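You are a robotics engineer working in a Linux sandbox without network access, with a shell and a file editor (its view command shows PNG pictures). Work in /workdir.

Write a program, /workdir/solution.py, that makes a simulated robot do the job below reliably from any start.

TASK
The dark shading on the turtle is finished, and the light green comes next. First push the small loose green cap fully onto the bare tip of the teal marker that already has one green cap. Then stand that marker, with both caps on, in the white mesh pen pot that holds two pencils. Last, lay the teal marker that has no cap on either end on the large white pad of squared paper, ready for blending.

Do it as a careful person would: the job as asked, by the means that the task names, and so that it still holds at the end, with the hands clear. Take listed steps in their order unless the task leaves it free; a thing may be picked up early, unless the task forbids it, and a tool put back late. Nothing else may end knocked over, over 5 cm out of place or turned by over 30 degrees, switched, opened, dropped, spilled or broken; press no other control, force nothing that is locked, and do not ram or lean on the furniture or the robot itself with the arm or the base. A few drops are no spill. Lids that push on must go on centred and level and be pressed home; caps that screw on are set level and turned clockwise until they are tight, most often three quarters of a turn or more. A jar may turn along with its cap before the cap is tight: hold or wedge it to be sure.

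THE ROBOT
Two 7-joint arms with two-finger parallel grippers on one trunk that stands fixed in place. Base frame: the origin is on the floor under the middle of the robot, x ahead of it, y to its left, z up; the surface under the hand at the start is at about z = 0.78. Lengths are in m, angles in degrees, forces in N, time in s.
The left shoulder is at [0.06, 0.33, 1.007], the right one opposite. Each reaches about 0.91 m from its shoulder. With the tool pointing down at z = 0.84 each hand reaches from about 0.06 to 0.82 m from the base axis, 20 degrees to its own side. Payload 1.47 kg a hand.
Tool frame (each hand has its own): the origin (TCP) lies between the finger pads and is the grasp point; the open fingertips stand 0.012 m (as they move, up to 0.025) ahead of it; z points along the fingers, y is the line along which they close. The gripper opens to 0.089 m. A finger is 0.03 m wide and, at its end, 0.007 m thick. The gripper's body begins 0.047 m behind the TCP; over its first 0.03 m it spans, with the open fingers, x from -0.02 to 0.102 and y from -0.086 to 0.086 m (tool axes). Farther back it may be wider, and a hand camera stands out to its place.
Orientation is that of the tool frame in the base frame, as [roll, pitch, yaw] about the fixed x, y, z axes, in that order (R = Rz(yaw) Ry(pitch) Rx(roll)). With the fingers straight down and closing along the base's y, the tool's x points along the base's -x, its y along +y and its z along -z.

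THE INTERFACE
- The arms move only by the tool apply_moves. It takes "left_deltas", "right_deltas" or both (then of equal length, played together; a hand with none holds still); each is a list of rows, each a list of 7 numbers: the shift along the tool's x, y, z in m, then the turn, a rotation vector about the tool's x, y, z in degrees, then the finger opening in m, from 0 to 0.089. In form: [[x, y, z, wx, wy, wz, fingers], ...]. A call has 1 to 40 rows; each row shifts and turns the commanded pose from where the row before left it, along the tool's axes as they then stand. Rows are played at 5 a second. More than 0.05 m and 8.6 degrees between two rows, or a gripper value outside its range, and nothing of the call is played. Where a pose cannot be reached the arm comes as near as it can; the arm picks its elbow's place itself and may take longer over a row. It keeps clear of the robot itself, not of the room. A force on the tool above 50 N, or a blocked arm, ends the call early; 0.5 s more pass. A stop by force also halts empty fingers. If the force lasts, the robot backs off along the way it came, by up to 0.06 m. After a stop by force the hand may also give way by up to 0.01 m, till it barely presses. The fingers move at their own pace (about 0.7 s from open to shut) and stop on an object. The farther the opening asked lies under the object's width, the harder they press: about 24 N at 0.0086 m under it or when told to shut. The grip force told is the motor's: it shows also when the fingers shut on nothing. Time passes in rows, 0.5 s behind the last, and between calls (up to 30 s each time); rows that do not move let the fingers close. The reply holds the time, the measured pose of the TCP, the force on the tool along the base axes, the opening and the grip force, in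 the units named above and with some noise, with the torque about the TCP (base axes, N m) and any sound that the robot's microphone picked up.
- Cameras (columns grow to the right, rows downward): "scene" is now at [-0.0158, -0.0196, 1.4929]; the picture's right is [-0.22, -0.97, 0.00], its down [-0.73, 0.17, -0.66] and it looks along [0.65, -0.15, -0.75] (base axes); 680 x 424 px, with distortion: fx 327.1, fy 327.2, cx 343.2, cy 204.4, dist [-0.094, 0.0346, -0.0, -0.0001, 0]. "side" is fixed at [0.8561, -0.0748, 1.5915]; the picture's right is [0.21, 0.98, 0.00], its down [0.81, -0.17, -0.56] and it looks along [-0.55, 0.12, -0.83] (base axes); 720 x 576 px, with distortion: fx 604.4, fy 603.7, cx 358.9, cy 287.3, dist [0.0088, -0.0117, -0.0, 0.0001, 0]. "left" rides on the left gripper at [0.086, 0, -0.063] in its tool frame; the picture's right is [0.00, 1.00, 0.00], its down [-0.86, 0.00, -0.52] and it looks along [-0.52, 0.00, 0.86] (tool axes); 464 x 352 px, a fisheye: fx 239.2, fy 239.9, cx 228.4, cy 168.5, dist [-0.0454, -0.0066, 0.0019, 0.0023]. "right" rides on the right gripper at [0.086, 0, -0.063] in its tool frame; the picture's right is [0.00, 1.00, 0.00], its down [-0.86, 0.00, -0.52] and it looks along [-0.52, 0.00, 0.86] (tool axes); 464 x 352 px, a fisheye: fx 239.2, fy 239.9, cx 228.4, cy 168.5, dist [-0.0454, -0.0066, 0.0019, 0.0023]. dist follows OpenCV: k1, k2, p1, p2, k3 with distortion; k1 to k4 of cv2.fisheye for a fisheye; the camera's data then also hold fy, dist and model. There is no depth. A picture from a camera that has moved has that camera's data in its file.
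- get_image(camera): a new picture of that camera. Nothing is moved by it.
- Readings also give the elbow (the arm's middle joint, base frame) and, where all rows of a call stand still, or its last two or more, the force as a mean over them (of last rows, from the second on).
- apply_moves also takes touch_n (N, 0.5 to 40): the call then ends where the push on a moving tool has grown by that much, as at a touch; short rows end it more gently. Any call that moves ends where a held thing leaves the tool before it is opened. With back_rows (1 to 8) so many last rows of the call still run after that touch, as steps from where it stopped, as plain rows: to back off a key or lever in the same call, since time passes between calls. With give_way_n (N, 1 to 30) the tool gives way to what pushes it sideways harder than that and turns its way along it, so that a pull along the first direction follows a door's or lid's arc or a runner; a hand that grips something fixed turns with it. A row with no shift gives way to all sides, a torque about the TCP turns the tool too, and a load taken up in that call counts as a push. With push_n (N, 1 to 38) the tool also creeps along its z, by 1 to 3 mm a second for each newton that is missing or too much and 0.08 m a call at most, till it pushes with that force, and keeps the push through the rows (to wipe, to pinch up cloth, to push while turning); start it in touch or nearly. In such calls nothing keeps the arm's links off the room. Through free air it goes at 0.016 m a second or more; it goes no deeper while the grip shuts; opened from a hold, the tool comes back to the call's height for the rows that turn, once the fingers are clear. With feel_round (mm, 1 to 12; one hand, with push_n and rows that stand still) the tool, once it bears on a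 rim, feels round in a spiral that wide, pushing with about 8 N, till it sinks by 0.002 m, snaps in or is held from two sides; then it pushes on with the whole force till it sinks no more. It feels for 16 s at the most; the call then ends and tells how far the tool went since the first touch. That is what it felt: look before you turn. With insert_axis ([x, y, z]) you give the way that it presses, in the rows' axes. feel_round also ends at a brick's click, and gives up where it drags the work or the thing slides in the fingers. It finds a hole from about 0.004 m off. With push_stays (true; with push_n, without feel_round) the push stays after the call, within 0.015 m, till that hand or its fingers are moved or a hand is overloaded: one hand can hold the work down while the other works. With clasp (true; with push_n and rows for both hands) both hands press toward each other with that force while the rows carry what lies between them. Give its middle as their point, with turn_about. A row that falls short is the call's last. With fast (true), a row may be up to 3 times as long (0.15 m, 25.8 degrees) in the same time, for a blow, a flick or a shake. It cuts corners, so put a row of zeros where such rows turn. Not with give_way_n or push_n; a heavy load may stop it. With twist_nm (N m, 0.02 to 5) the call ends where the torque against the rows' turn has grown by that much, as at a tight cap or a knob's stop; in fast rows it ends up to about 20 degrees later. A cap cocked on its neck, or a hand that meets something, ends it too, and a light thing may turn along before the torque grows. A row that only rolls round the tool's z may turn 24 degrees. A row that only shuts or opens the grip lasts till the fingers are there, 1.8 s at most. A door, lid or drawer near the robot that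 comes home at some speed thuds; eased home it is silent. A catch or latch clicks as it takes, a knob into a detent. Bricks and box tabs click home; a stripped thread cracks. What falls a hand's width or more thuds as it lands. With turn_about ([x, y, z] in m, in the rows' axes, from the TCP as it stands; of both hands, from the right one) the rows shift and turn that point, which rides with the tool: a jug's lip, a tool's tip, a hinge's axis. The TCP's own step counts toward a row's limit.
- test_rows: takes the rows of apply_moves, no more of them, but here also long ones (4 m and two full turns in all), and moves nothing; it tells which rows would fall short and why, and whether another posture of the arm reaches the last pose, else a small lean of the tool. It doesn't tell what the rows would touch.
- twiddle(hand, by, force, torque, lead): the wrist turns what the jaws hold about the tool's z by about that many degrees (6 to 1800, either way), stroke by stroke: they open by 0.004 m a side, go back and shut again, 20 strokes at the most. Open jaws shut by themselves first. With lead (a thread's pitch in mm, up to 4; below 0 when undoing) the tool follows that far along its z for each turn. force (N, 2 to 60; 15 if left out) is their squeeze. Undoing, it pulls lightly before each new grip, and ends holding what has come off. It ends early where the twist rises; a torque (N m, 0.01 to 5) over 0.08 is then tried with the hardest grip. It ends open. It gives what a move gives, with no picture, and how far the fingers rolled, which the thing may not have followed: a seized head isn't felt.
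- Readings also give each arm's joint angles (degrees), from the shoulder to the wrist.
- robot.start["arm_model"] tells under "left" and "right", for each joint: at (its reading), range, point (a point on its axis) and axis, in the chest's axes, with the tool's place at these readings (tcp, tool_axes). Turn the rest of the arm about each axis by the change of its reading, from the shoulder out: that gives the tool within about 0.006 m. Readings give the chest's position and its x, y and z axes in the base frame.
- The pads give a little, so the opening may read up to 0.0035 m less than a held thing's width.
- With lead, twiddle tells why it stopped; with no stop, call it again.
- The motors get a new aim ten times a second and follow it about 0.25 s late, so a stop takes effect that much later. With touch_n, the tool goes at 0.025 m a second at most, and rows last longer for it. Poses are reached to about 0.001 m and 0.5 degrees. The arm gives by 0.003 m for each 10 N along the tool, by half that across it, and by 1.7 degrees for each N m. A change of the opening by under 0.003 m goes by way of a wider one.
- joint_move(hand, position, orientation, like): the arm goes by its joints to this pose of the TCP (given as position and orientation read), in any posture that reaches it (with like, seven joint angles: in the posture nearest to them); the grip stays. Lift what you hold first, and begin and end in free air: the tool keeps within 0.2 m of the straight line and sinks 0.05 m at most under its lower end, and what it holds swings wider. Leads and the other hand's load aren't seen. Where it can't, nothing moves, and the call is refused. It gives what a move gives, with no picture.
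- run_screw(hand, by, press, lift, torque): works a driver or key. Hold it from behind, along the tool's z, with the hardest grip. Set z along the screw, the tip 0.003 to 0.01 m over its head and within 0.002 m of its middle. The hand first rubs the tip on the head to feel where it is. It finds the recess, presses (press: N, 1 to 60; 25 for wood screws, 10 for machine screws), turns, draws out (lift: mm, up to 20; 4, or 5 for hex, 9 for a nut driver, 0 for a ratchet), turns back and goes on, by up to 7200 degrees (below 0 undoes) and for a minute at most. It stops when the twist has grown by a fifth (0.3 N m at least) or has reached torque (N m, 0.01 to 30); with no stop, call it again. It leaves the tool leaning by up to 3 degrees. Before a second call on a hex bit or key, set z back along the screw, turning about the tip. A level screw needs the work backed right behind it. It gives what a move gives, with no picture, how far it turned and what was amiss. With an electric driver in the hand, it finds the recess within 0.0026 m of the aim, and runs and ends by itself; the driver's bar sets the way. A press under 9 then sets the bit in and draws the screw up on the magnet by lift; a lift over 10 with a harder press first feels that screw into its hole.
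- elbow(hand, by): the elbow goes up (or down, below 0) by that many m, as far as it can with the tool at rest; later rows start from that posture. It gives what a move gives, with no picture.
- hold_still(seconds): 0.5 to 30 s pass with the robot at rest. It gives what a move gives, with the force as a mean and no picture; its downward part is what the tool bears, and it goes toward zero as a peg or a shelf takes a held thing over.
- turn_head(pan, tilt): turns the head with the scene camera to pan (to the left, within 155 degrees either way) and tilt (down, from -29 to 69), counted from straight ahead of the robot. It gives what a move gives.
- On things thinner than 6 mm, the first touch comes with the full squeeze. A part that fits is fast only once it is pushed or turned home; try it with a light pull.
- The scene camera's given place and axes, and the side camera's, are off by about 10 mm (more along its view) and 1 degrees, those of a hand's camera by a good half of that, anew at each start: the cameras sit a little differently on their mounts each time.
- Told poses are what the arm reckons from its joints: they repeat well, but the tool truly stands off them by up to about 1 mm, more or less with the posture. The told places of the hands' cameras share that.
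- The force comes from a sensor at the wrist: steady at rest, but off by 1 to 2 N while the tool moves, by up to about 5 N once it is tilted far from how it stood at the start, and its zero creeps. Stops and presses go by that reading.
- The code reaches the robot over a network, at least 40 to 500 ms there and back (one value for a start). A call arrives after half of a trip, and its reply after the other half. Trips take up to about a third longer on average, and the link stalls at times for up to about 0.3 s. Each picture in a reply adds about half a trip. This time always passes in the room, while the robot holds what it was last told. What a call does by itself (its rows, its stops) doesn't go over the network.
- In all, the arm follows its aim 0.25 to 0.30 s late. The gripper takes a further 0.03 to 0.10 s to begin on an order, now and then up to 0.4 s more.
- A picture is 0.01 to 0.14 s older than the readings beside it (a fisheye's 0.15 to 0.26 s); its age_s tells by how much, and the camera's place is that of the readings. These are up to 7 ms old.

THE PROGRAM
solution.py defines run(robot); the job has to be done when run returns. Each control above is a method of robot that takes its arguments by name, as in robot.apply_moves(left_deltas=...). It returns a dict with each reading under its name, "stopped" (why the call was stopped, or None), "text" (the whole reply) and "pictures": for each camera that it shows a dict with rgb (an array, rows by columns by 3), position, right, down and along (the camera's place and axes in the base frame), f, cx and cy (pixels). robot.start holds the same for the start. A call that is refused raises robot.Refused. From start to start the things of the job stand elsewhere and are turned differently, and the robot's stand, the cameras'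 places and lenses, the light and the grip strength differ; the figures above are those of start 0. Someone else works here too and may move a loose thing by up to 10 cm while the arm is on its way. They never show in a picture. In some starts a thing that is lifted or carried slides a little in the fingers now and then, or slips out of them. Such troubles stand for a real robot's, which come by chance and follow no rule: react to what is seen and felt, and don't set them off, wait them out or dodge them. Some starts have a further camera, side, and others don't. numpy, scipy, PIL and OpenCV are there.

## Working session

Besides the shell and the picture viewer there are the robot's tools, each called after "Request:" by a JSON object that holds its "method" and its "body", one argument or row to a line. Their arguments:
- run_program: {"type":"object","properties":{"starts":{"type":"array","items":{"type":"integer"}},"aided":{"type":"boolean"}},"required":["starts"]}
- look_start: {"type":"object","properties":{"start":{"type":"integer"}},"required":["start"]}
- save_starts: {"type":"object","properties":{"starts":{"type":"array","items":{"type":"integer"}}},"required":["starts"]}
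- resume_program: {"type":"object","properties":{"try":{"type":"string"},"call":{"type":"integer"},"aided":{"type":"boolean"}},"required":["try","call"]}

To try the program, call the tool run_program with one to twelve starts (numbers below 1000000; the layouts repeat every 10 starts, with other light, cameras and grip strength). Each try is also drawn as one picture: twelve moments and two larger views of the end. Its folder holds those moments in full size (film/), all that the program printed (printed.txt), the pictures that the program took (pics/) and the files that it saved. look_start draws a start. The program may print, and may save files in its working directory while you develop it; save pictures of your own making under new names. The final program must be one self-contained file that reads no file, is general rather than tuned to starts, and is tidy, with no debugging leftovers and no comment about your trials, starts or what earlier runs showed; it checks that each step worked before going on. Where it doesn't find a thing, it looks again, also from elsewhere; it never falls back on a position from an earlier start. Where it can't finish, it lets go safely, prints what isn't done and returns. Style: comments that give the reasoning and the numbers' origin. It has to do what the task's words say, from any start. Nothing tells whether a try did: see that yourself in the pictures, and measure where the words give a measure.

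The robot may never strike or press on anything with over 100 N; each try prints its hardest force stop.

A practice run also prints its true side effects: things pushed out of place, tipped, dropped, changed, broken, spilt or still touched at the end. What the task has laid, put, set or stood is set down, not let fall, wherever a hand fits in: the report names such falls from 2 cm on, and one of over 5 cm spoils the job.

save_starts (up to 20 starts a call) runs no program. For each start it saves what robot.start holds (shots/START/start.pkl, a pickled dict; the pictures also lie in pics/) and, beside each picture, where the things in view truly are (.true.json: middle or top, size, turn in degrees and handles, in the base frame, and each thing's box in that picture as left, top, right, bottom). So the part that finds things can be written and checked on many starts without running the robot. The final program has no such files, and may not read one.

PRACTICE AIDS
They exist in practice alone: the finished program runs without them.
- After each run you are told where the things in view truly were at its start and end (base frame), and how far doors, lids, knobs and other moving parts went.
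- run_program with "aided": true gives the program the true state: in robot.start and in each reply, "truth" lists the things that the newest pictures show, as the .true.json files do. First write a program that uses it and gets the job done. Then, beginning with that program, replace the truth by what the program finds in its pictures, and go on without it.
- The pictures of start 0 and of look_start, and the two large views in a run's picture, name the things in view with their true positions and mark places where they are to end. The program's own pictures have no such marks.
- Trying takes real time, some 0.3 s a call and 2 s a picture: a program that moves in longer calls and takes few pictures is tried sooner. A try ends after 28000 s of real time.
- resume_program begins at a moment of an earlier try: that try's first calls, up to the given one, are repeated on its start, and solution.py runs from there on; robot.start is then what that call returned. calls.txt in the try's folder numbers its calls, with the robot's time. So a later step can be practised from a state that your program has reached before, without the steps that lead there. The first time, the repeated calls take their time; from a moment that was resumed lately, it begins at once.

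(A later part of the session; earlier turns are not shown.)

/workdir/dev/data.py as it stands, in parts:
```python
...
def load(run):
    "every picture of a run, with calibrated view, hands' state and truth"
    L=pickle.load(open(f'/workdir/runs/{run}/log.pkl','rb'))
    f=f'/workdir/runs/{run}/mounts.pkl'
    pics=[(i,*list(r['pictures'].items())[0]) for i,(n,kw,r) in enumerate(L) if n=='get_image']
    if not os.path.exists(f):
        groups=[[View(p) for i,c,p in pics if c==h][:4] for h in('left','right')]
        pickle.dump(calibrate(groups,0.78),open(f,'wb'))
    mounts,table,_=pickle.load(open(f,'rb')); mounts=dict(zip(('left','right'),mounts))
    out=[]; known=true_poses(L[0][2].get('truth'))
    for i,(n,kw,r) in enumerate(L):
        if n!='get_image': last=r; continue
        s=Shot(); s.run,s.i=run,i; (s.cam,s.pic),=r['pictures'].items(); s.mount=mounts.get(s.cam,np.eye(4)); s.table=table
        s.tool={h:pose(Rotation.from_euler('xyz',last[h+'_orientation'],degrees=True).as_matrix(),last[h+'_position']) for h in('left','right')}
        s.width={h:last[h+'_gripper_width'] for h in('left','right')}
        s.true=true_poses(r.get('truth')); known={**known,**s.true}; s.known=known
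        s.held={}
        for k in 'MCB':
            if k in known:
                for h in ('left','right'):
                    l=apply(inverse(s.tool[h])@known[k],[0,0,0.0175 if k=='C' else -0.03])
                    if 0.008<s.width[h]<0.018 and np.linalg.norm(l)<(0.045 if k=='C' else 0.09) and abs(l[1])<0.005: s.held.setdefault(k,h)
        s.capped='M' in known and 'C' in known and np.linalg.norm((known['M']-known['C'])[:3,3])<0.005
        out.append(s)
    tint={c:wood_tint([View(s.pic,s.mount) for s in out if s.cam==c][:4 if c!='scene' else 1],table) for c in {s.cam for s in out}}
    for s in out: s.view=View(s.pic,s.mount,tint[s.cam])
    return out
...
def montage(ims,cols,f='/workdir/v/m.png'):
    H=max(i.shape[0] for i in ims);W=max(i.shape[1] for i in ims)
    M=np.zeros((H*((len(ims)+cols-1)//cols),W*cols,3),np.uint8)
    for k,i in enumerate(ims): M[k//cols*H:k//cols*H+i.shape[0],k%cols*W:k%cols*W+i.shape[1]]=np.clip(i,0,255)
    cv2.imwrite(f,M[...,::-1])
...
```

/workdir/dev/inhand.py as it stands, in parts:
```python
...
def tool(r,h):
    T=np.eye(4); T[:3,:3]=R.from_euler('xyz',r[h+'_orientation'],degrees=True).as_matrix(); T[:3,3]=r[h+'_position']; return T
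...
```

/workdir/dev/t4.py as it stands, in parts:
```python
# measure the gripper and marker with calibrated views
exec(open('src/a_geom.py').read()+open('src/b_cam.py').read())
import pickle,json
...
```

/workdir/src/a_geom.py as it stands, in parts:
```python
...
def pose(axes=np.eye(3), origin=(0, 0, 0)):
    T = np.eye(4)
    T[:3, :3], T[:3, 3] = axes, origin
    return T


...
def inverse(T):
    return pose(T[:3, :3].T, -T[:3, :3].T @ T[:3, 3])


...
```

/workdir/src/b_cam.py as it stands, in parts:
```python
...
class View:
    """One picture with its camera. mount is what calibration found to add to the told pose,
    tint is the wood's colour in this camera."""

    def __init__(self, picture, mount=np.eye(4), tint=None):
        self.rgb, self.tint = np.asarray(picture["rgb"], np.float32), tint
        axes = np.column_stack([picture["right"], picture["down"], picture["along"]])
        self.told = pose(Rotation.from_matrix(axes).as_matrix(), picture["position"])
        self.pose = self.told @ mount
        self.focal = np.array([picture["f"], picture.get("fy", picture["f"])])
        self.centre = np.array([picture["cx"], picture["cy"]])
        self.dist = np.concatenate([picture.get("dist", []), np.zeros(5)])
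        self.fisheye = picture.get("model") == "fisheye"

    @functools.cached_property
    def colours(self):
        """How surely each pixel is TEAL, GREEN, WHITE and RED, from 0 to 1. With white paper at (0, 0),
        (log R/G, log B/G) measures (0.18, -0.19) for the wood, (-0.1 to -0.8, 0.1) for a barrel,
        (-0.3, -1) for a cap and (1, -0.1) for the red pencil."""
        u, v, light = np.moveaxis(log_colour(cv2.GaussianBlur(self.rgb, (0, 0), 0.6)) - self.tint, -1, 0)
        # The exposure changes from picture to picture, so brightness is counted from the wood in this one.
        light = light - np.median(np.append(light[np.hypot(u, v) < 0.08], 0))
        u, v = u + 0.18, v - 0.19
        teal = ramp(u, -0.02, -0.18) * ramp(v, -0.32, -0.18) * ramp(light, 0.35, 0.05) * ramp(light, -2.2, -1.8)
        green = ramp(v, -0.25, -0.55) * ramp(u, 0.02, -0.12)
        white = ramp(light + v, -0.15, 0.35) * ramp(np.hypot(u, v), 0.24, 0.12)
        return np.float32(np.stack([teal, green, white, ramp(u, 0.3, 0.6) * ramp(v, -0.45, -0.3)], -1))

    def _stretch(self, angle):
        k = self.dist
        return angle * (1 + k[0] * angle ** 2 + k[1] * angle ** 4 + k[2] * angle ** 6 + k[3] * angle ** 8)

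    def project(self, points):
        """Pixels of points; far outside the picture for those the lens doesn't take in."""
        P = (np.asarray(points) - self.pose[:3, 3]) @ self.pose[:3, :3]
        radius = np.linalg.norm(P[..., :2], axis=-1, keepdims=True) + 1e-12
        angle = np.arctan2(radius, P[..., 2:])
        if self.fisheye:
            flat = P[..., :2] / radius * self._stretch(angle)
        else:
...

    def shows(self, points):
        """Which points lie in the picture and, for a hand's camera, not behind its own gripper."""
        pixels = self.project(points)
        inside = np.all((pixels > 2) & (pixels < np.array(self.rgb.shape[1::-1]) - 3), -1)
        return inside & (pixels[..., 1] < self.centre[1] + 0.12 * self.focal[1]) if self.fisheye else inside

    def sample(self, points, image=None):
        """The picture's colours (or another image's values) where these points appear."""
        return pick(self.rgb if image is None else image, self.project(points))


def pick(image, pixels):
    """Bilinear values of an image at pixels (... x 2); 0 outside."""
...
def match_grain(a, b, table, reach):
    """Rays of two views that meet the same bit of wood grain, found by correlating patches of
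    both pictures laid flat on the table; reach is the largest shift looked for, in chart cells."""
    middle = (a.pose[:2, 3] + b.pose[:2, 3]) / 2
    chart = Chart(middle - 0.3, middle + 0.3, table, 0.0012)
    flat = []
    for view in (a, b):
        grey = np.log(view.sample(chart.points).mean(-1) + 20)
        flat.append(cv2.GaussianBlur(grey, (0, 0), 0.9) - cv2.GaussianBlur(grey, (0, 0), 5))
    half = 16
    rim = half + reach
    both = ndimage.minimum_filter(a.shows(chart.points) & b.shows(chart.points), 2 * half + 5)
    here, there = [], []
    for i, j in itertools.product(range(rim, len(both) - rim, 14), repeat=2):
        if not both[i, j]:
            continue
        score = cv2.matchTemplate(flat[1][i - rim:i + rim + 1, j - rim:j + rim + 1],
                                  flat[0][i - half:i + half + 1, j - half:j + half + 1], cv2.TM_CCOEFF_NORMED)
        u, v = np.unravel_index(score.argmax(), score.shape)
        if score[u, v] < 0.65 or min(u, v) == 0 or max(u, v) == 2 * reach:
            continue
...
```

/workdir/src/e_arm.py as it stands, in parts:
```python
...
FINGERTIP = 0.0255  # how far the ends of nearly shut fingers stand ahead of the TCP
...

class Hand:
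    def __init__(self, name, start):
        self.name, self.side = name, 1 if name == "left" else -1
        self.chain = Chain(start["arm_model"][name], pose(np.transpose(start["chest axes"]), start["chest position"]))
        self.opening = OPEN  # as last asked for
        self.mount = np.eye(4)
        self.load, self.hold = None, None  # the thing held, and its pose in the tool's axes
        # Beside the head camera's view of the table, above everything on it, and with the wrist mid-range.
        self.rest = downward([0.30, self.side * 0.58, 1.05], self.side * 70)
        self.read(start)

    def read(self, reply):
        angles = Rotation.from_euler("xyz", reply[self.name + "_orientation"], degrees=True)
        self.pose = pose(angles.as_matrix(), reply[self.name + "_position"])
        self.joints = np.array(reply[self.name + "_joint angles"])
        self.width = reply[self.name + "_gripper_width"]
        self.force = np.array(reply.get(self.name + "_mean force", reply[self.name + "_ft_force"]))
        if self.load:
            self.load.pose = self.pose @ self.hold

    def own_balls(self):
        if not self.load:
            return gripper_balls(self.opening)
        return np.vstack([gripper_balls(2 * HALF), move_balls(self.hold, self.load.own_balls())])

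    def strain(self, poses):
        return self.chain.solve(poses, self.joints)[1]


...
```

View /workdir/v/m.png

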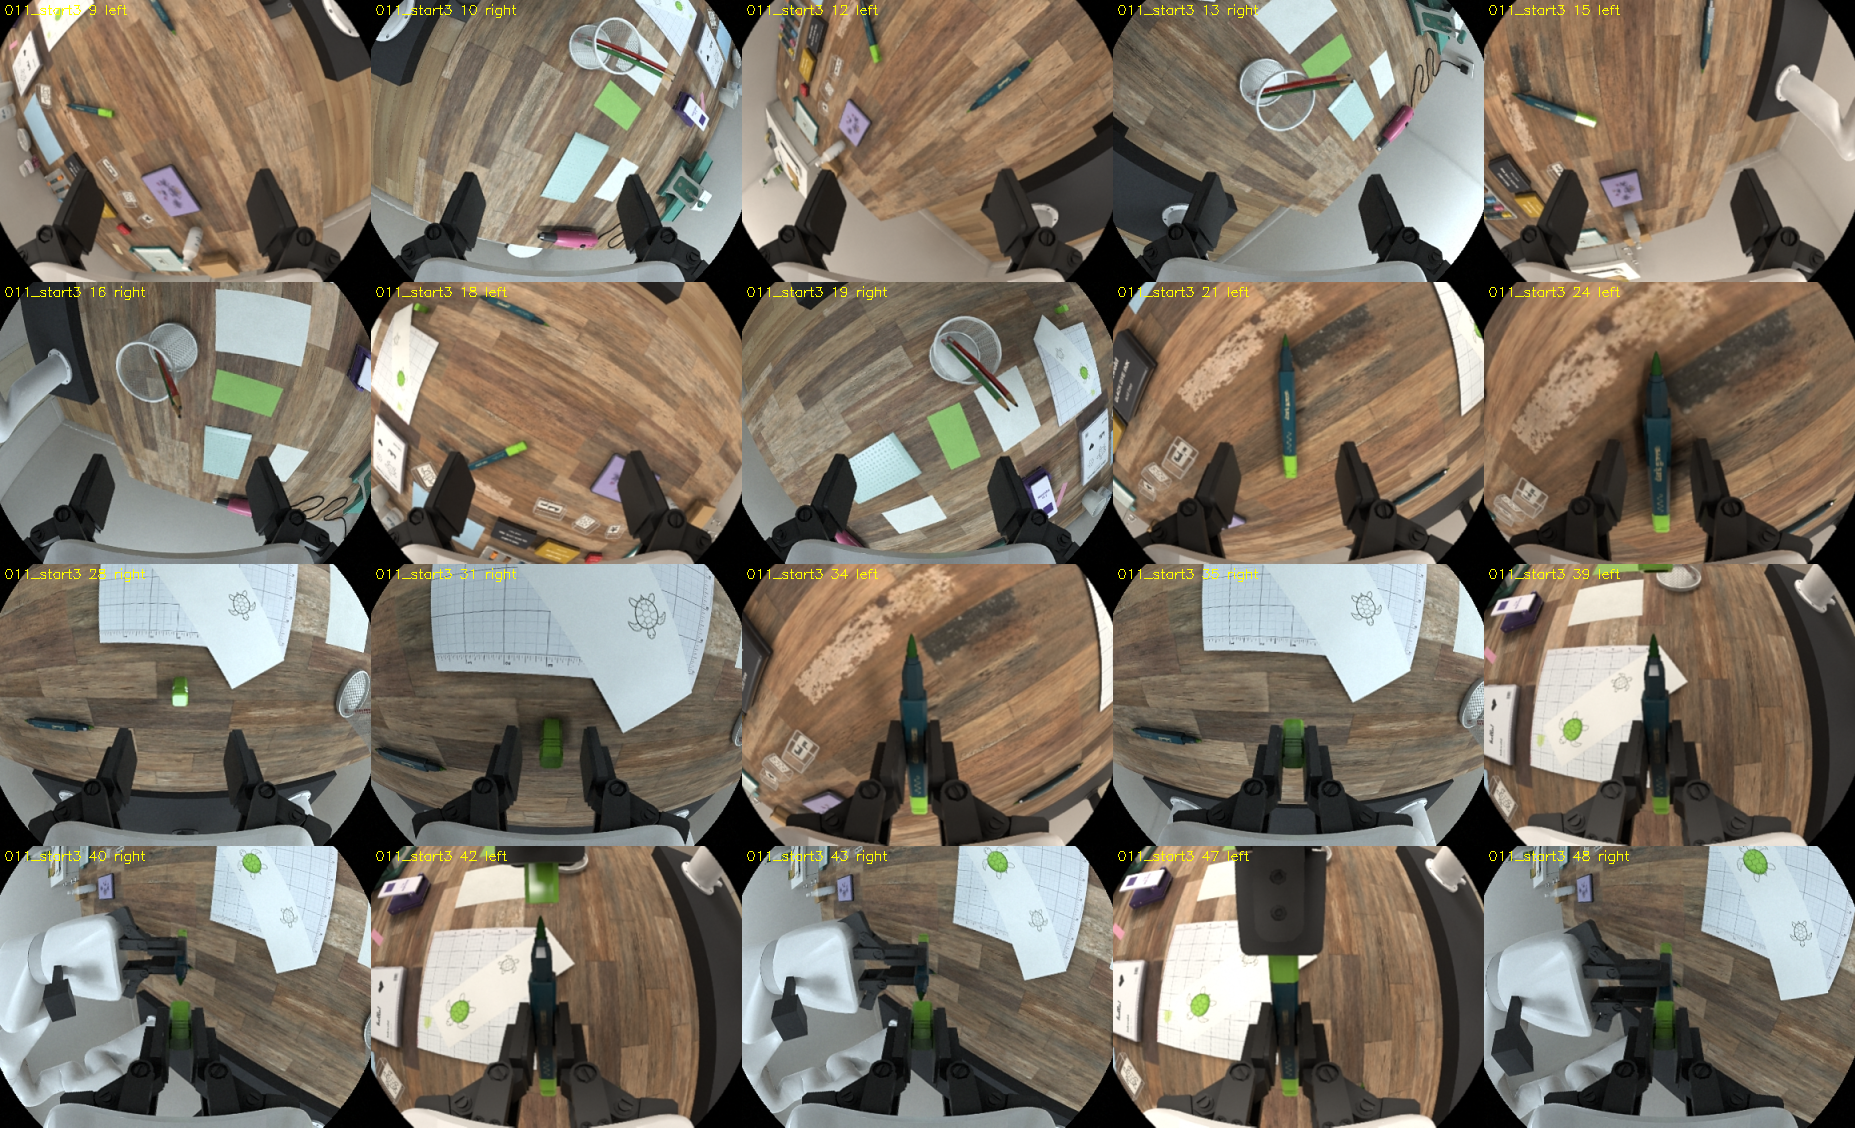

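View /workdir/v/m2.png

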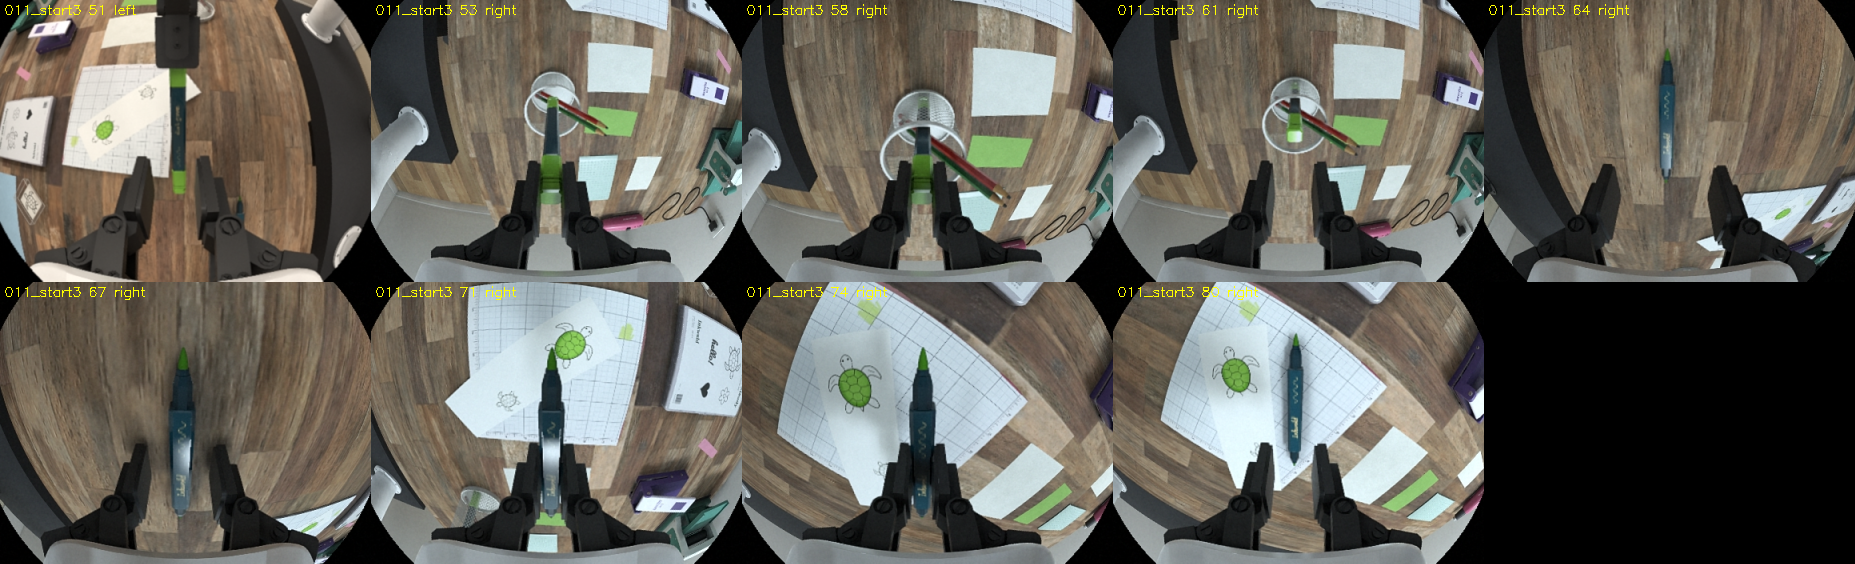

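View /workdir/v/m3.png

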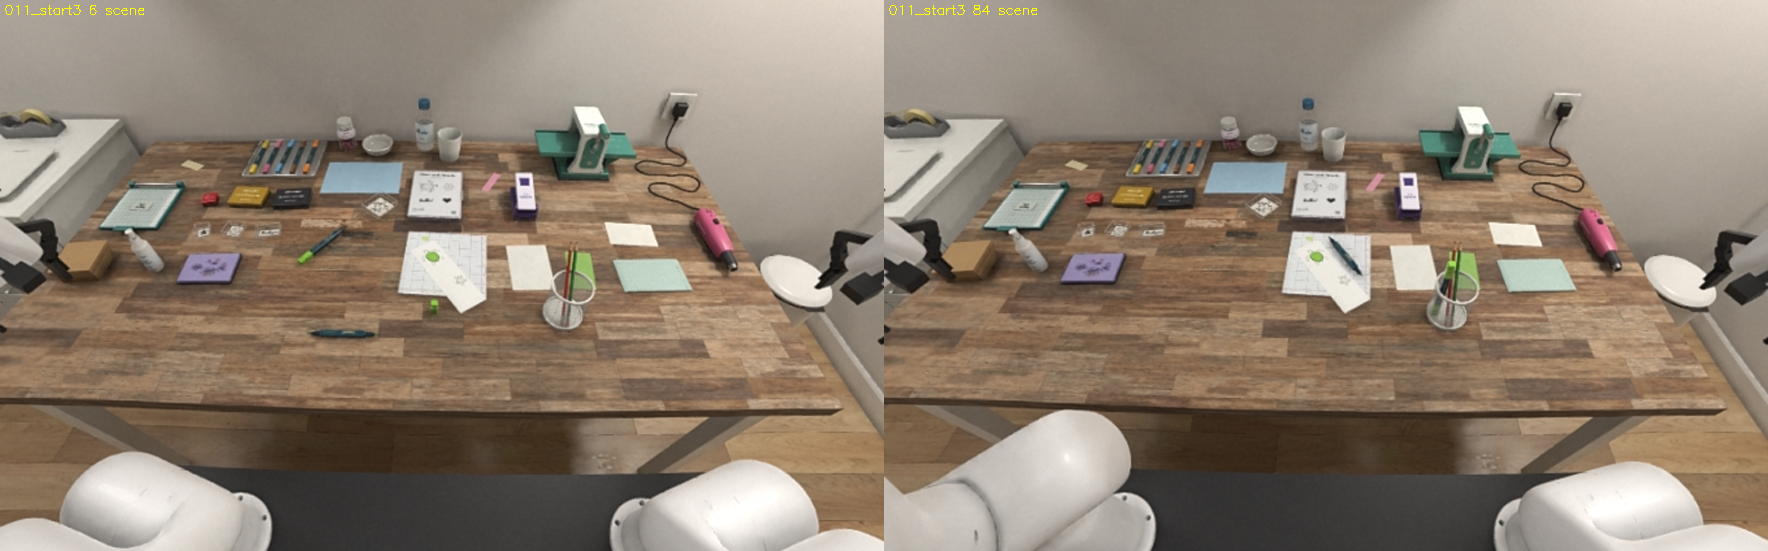

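```bash
cd /workdir && python3 - <<'E'
import re
s=open('src/b_cam.py').read()
s=s.replace('''    """One picture with its camera. mount is what calibration found to add to the told pose,
    tint is the wood's colour in this camera."""

    def __init__(self, picture, mount=np.eye(4), tint=None):
        self.rgb, self.tint = np.asarray(picture["rgb"], np.float32), tint
''','''    """One picture with its camera. mount is what calibration found to add to the told pose, tint is
    the wood's colour in this camera, screens are boxes (pose, corner, opposite corner) that hide things."""

    def __init__(self, picture, mount=np.eye(4), tint=None, screens=()):
        self.rgb, self.tint, self.screens = np.asarray(picture["rgb"], np.float32), tint, screens
''')
a=s.index('    def shows(self'); b=s.index('    def sample(self')
s=s[:a]+'''    @functools.cached_property
    def depth(self):
        """How far each pixel sees before a screen is in the way; 0 along the picture's border."""
        depth = np.pad(np.full(np.array(self.rgb.shape[:2]) - 6, 9, np.float32), 3)
        if self.screens:
            rays = np.float32(self.rays(np.indices(depth.shape[::-1]).T)).reshape(-1, 3).T
        for T, low, high in self.screens:
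            camera = np.float32(inverse(T) @ self.pose)
            a, b = (np.float32([low, high])[..., None] - camera[:3, 3:]) / (camera[:3, :3] @ rays + 1e-9)
            enter, leave = np.minimum(a, b).max(0), np.maximum(a, b).min(0)
            depth = np.minimum(depth, np.where((0 < enter) & (enter < leave), enter, 9).reshape(depth.shape))
        return depth

    def shows(self, points):
        """Which points lie in the picture and aren't behind a screen."""
        return self.sample(points, cv2.erode(self.depth, np.ones((3, 3)))) > np.linalg.norm(points - self.pose[:3, 3], axis=-1)

'''+s[b:]
s=s.replace('''    flat = []
    for view in (a, b):
        grey = np.log(view.sample(chart.points).mean(-1) + 20)
        flat.append(cv2.GaussianBlur(grey, (0, 0), 0.9) - cv2.GaussianBlur(grey, (0, 0), 5))
    half = 16
    rim = half + reach
    both = ndimage.minimum_filter(a.shows(chart.points) & b.shows(chart.points), 2 * half + 5)
''','''    flat, both = [], True
    for view in (a, b):
        pixels = view.project(chart.points)
        grey = np.log(pick(view.rgb, pixels).mean(-1) + 20)
        flat.append(cv2.GaussianBlur(grey, (0, 0), 0.9) - cv2.GaussianBlur(grey, (0, 0), 5))
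        # The camera's own fingers begin just under the picture's middle.
        both = both & np.all((pixels > 2) & (pixels < [view.rgb.shape[1] - 3, view.centre[1] + 0.12 * view.focal[1]]), -1)
    half = 16
    rim = half + reach
    both = ndimage.minimum_filter(both, 2 * half + 5)
''')
open('src/b_cam.py','w').write(s)
s=open('src/e_arm.py').read()
s=s.replace('''class Hand:
''','''def gripper_screens(T, width):
    """Boxes round the body, the fingers and their links of a gripper at pose T, for View."""
    screens = [(T, (-0.035, -0.05, -0.35), (0.035, 0.05, -0.075))]
    for side in (1, -1):
        y = side * width / 2
        screens += [(T, (-0.015, y, -0.014), (0.015, y + side * 0.012, FINGERTIP)),
                    (T, (-0.019, y + side * 0.004, -0.04), (0.019, y + side * 0.03, -0.014)),
                    (T, (-0.019, side * 0.006, -0.08), (0.019, y + side * 0.05, -0.035))]
    return screens


class Hand:
''')
open('src/e_arm.py','w').write(s)
s=open('dev/data.py').read()
s=s.replace("s.view=View(s.pic,s.mount,tint[s.cam])","s.view=View(s.pic,s.mount,tint[s.cam],sum((gripper_screens(s.tool[h],s.width[h]) for h in s.tool),[]) if s.cam in s.tool else ())")
open('dev/data.py','w').write(s)
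E
cat > dev/t8.py <<'E'
from data import *
import time
S=load('011_start3'); ims=[]
for s in S:
    if s.i in (9,21,31,34,35,42,43,47,48):
        t=time.time(); d=s.view.depth; print(round(time.time()-t,2),end=' ')
        im=cv2.resize(255*(s.view.rgb/255)**0.6,None,fx=1.3,fy=1.3); m=cv2.resize(np.uint8((d>0)&(d<8)),None,fx=1.3,fy=1.3,interpolation=0)
        cv2.drawContours(im,cv2.findContours(m,cv2.RETR_LIST,cv2.CHAIN_APPROX_NONE)[0],-1,(255,0,0),1); ims.append(im)
montage(ims,3)
E
cd dev && python3 t8.py
```

```text
0.03 0.03 0.03 0.03 0.03 0.03 0.03 0.03 0.03 
```

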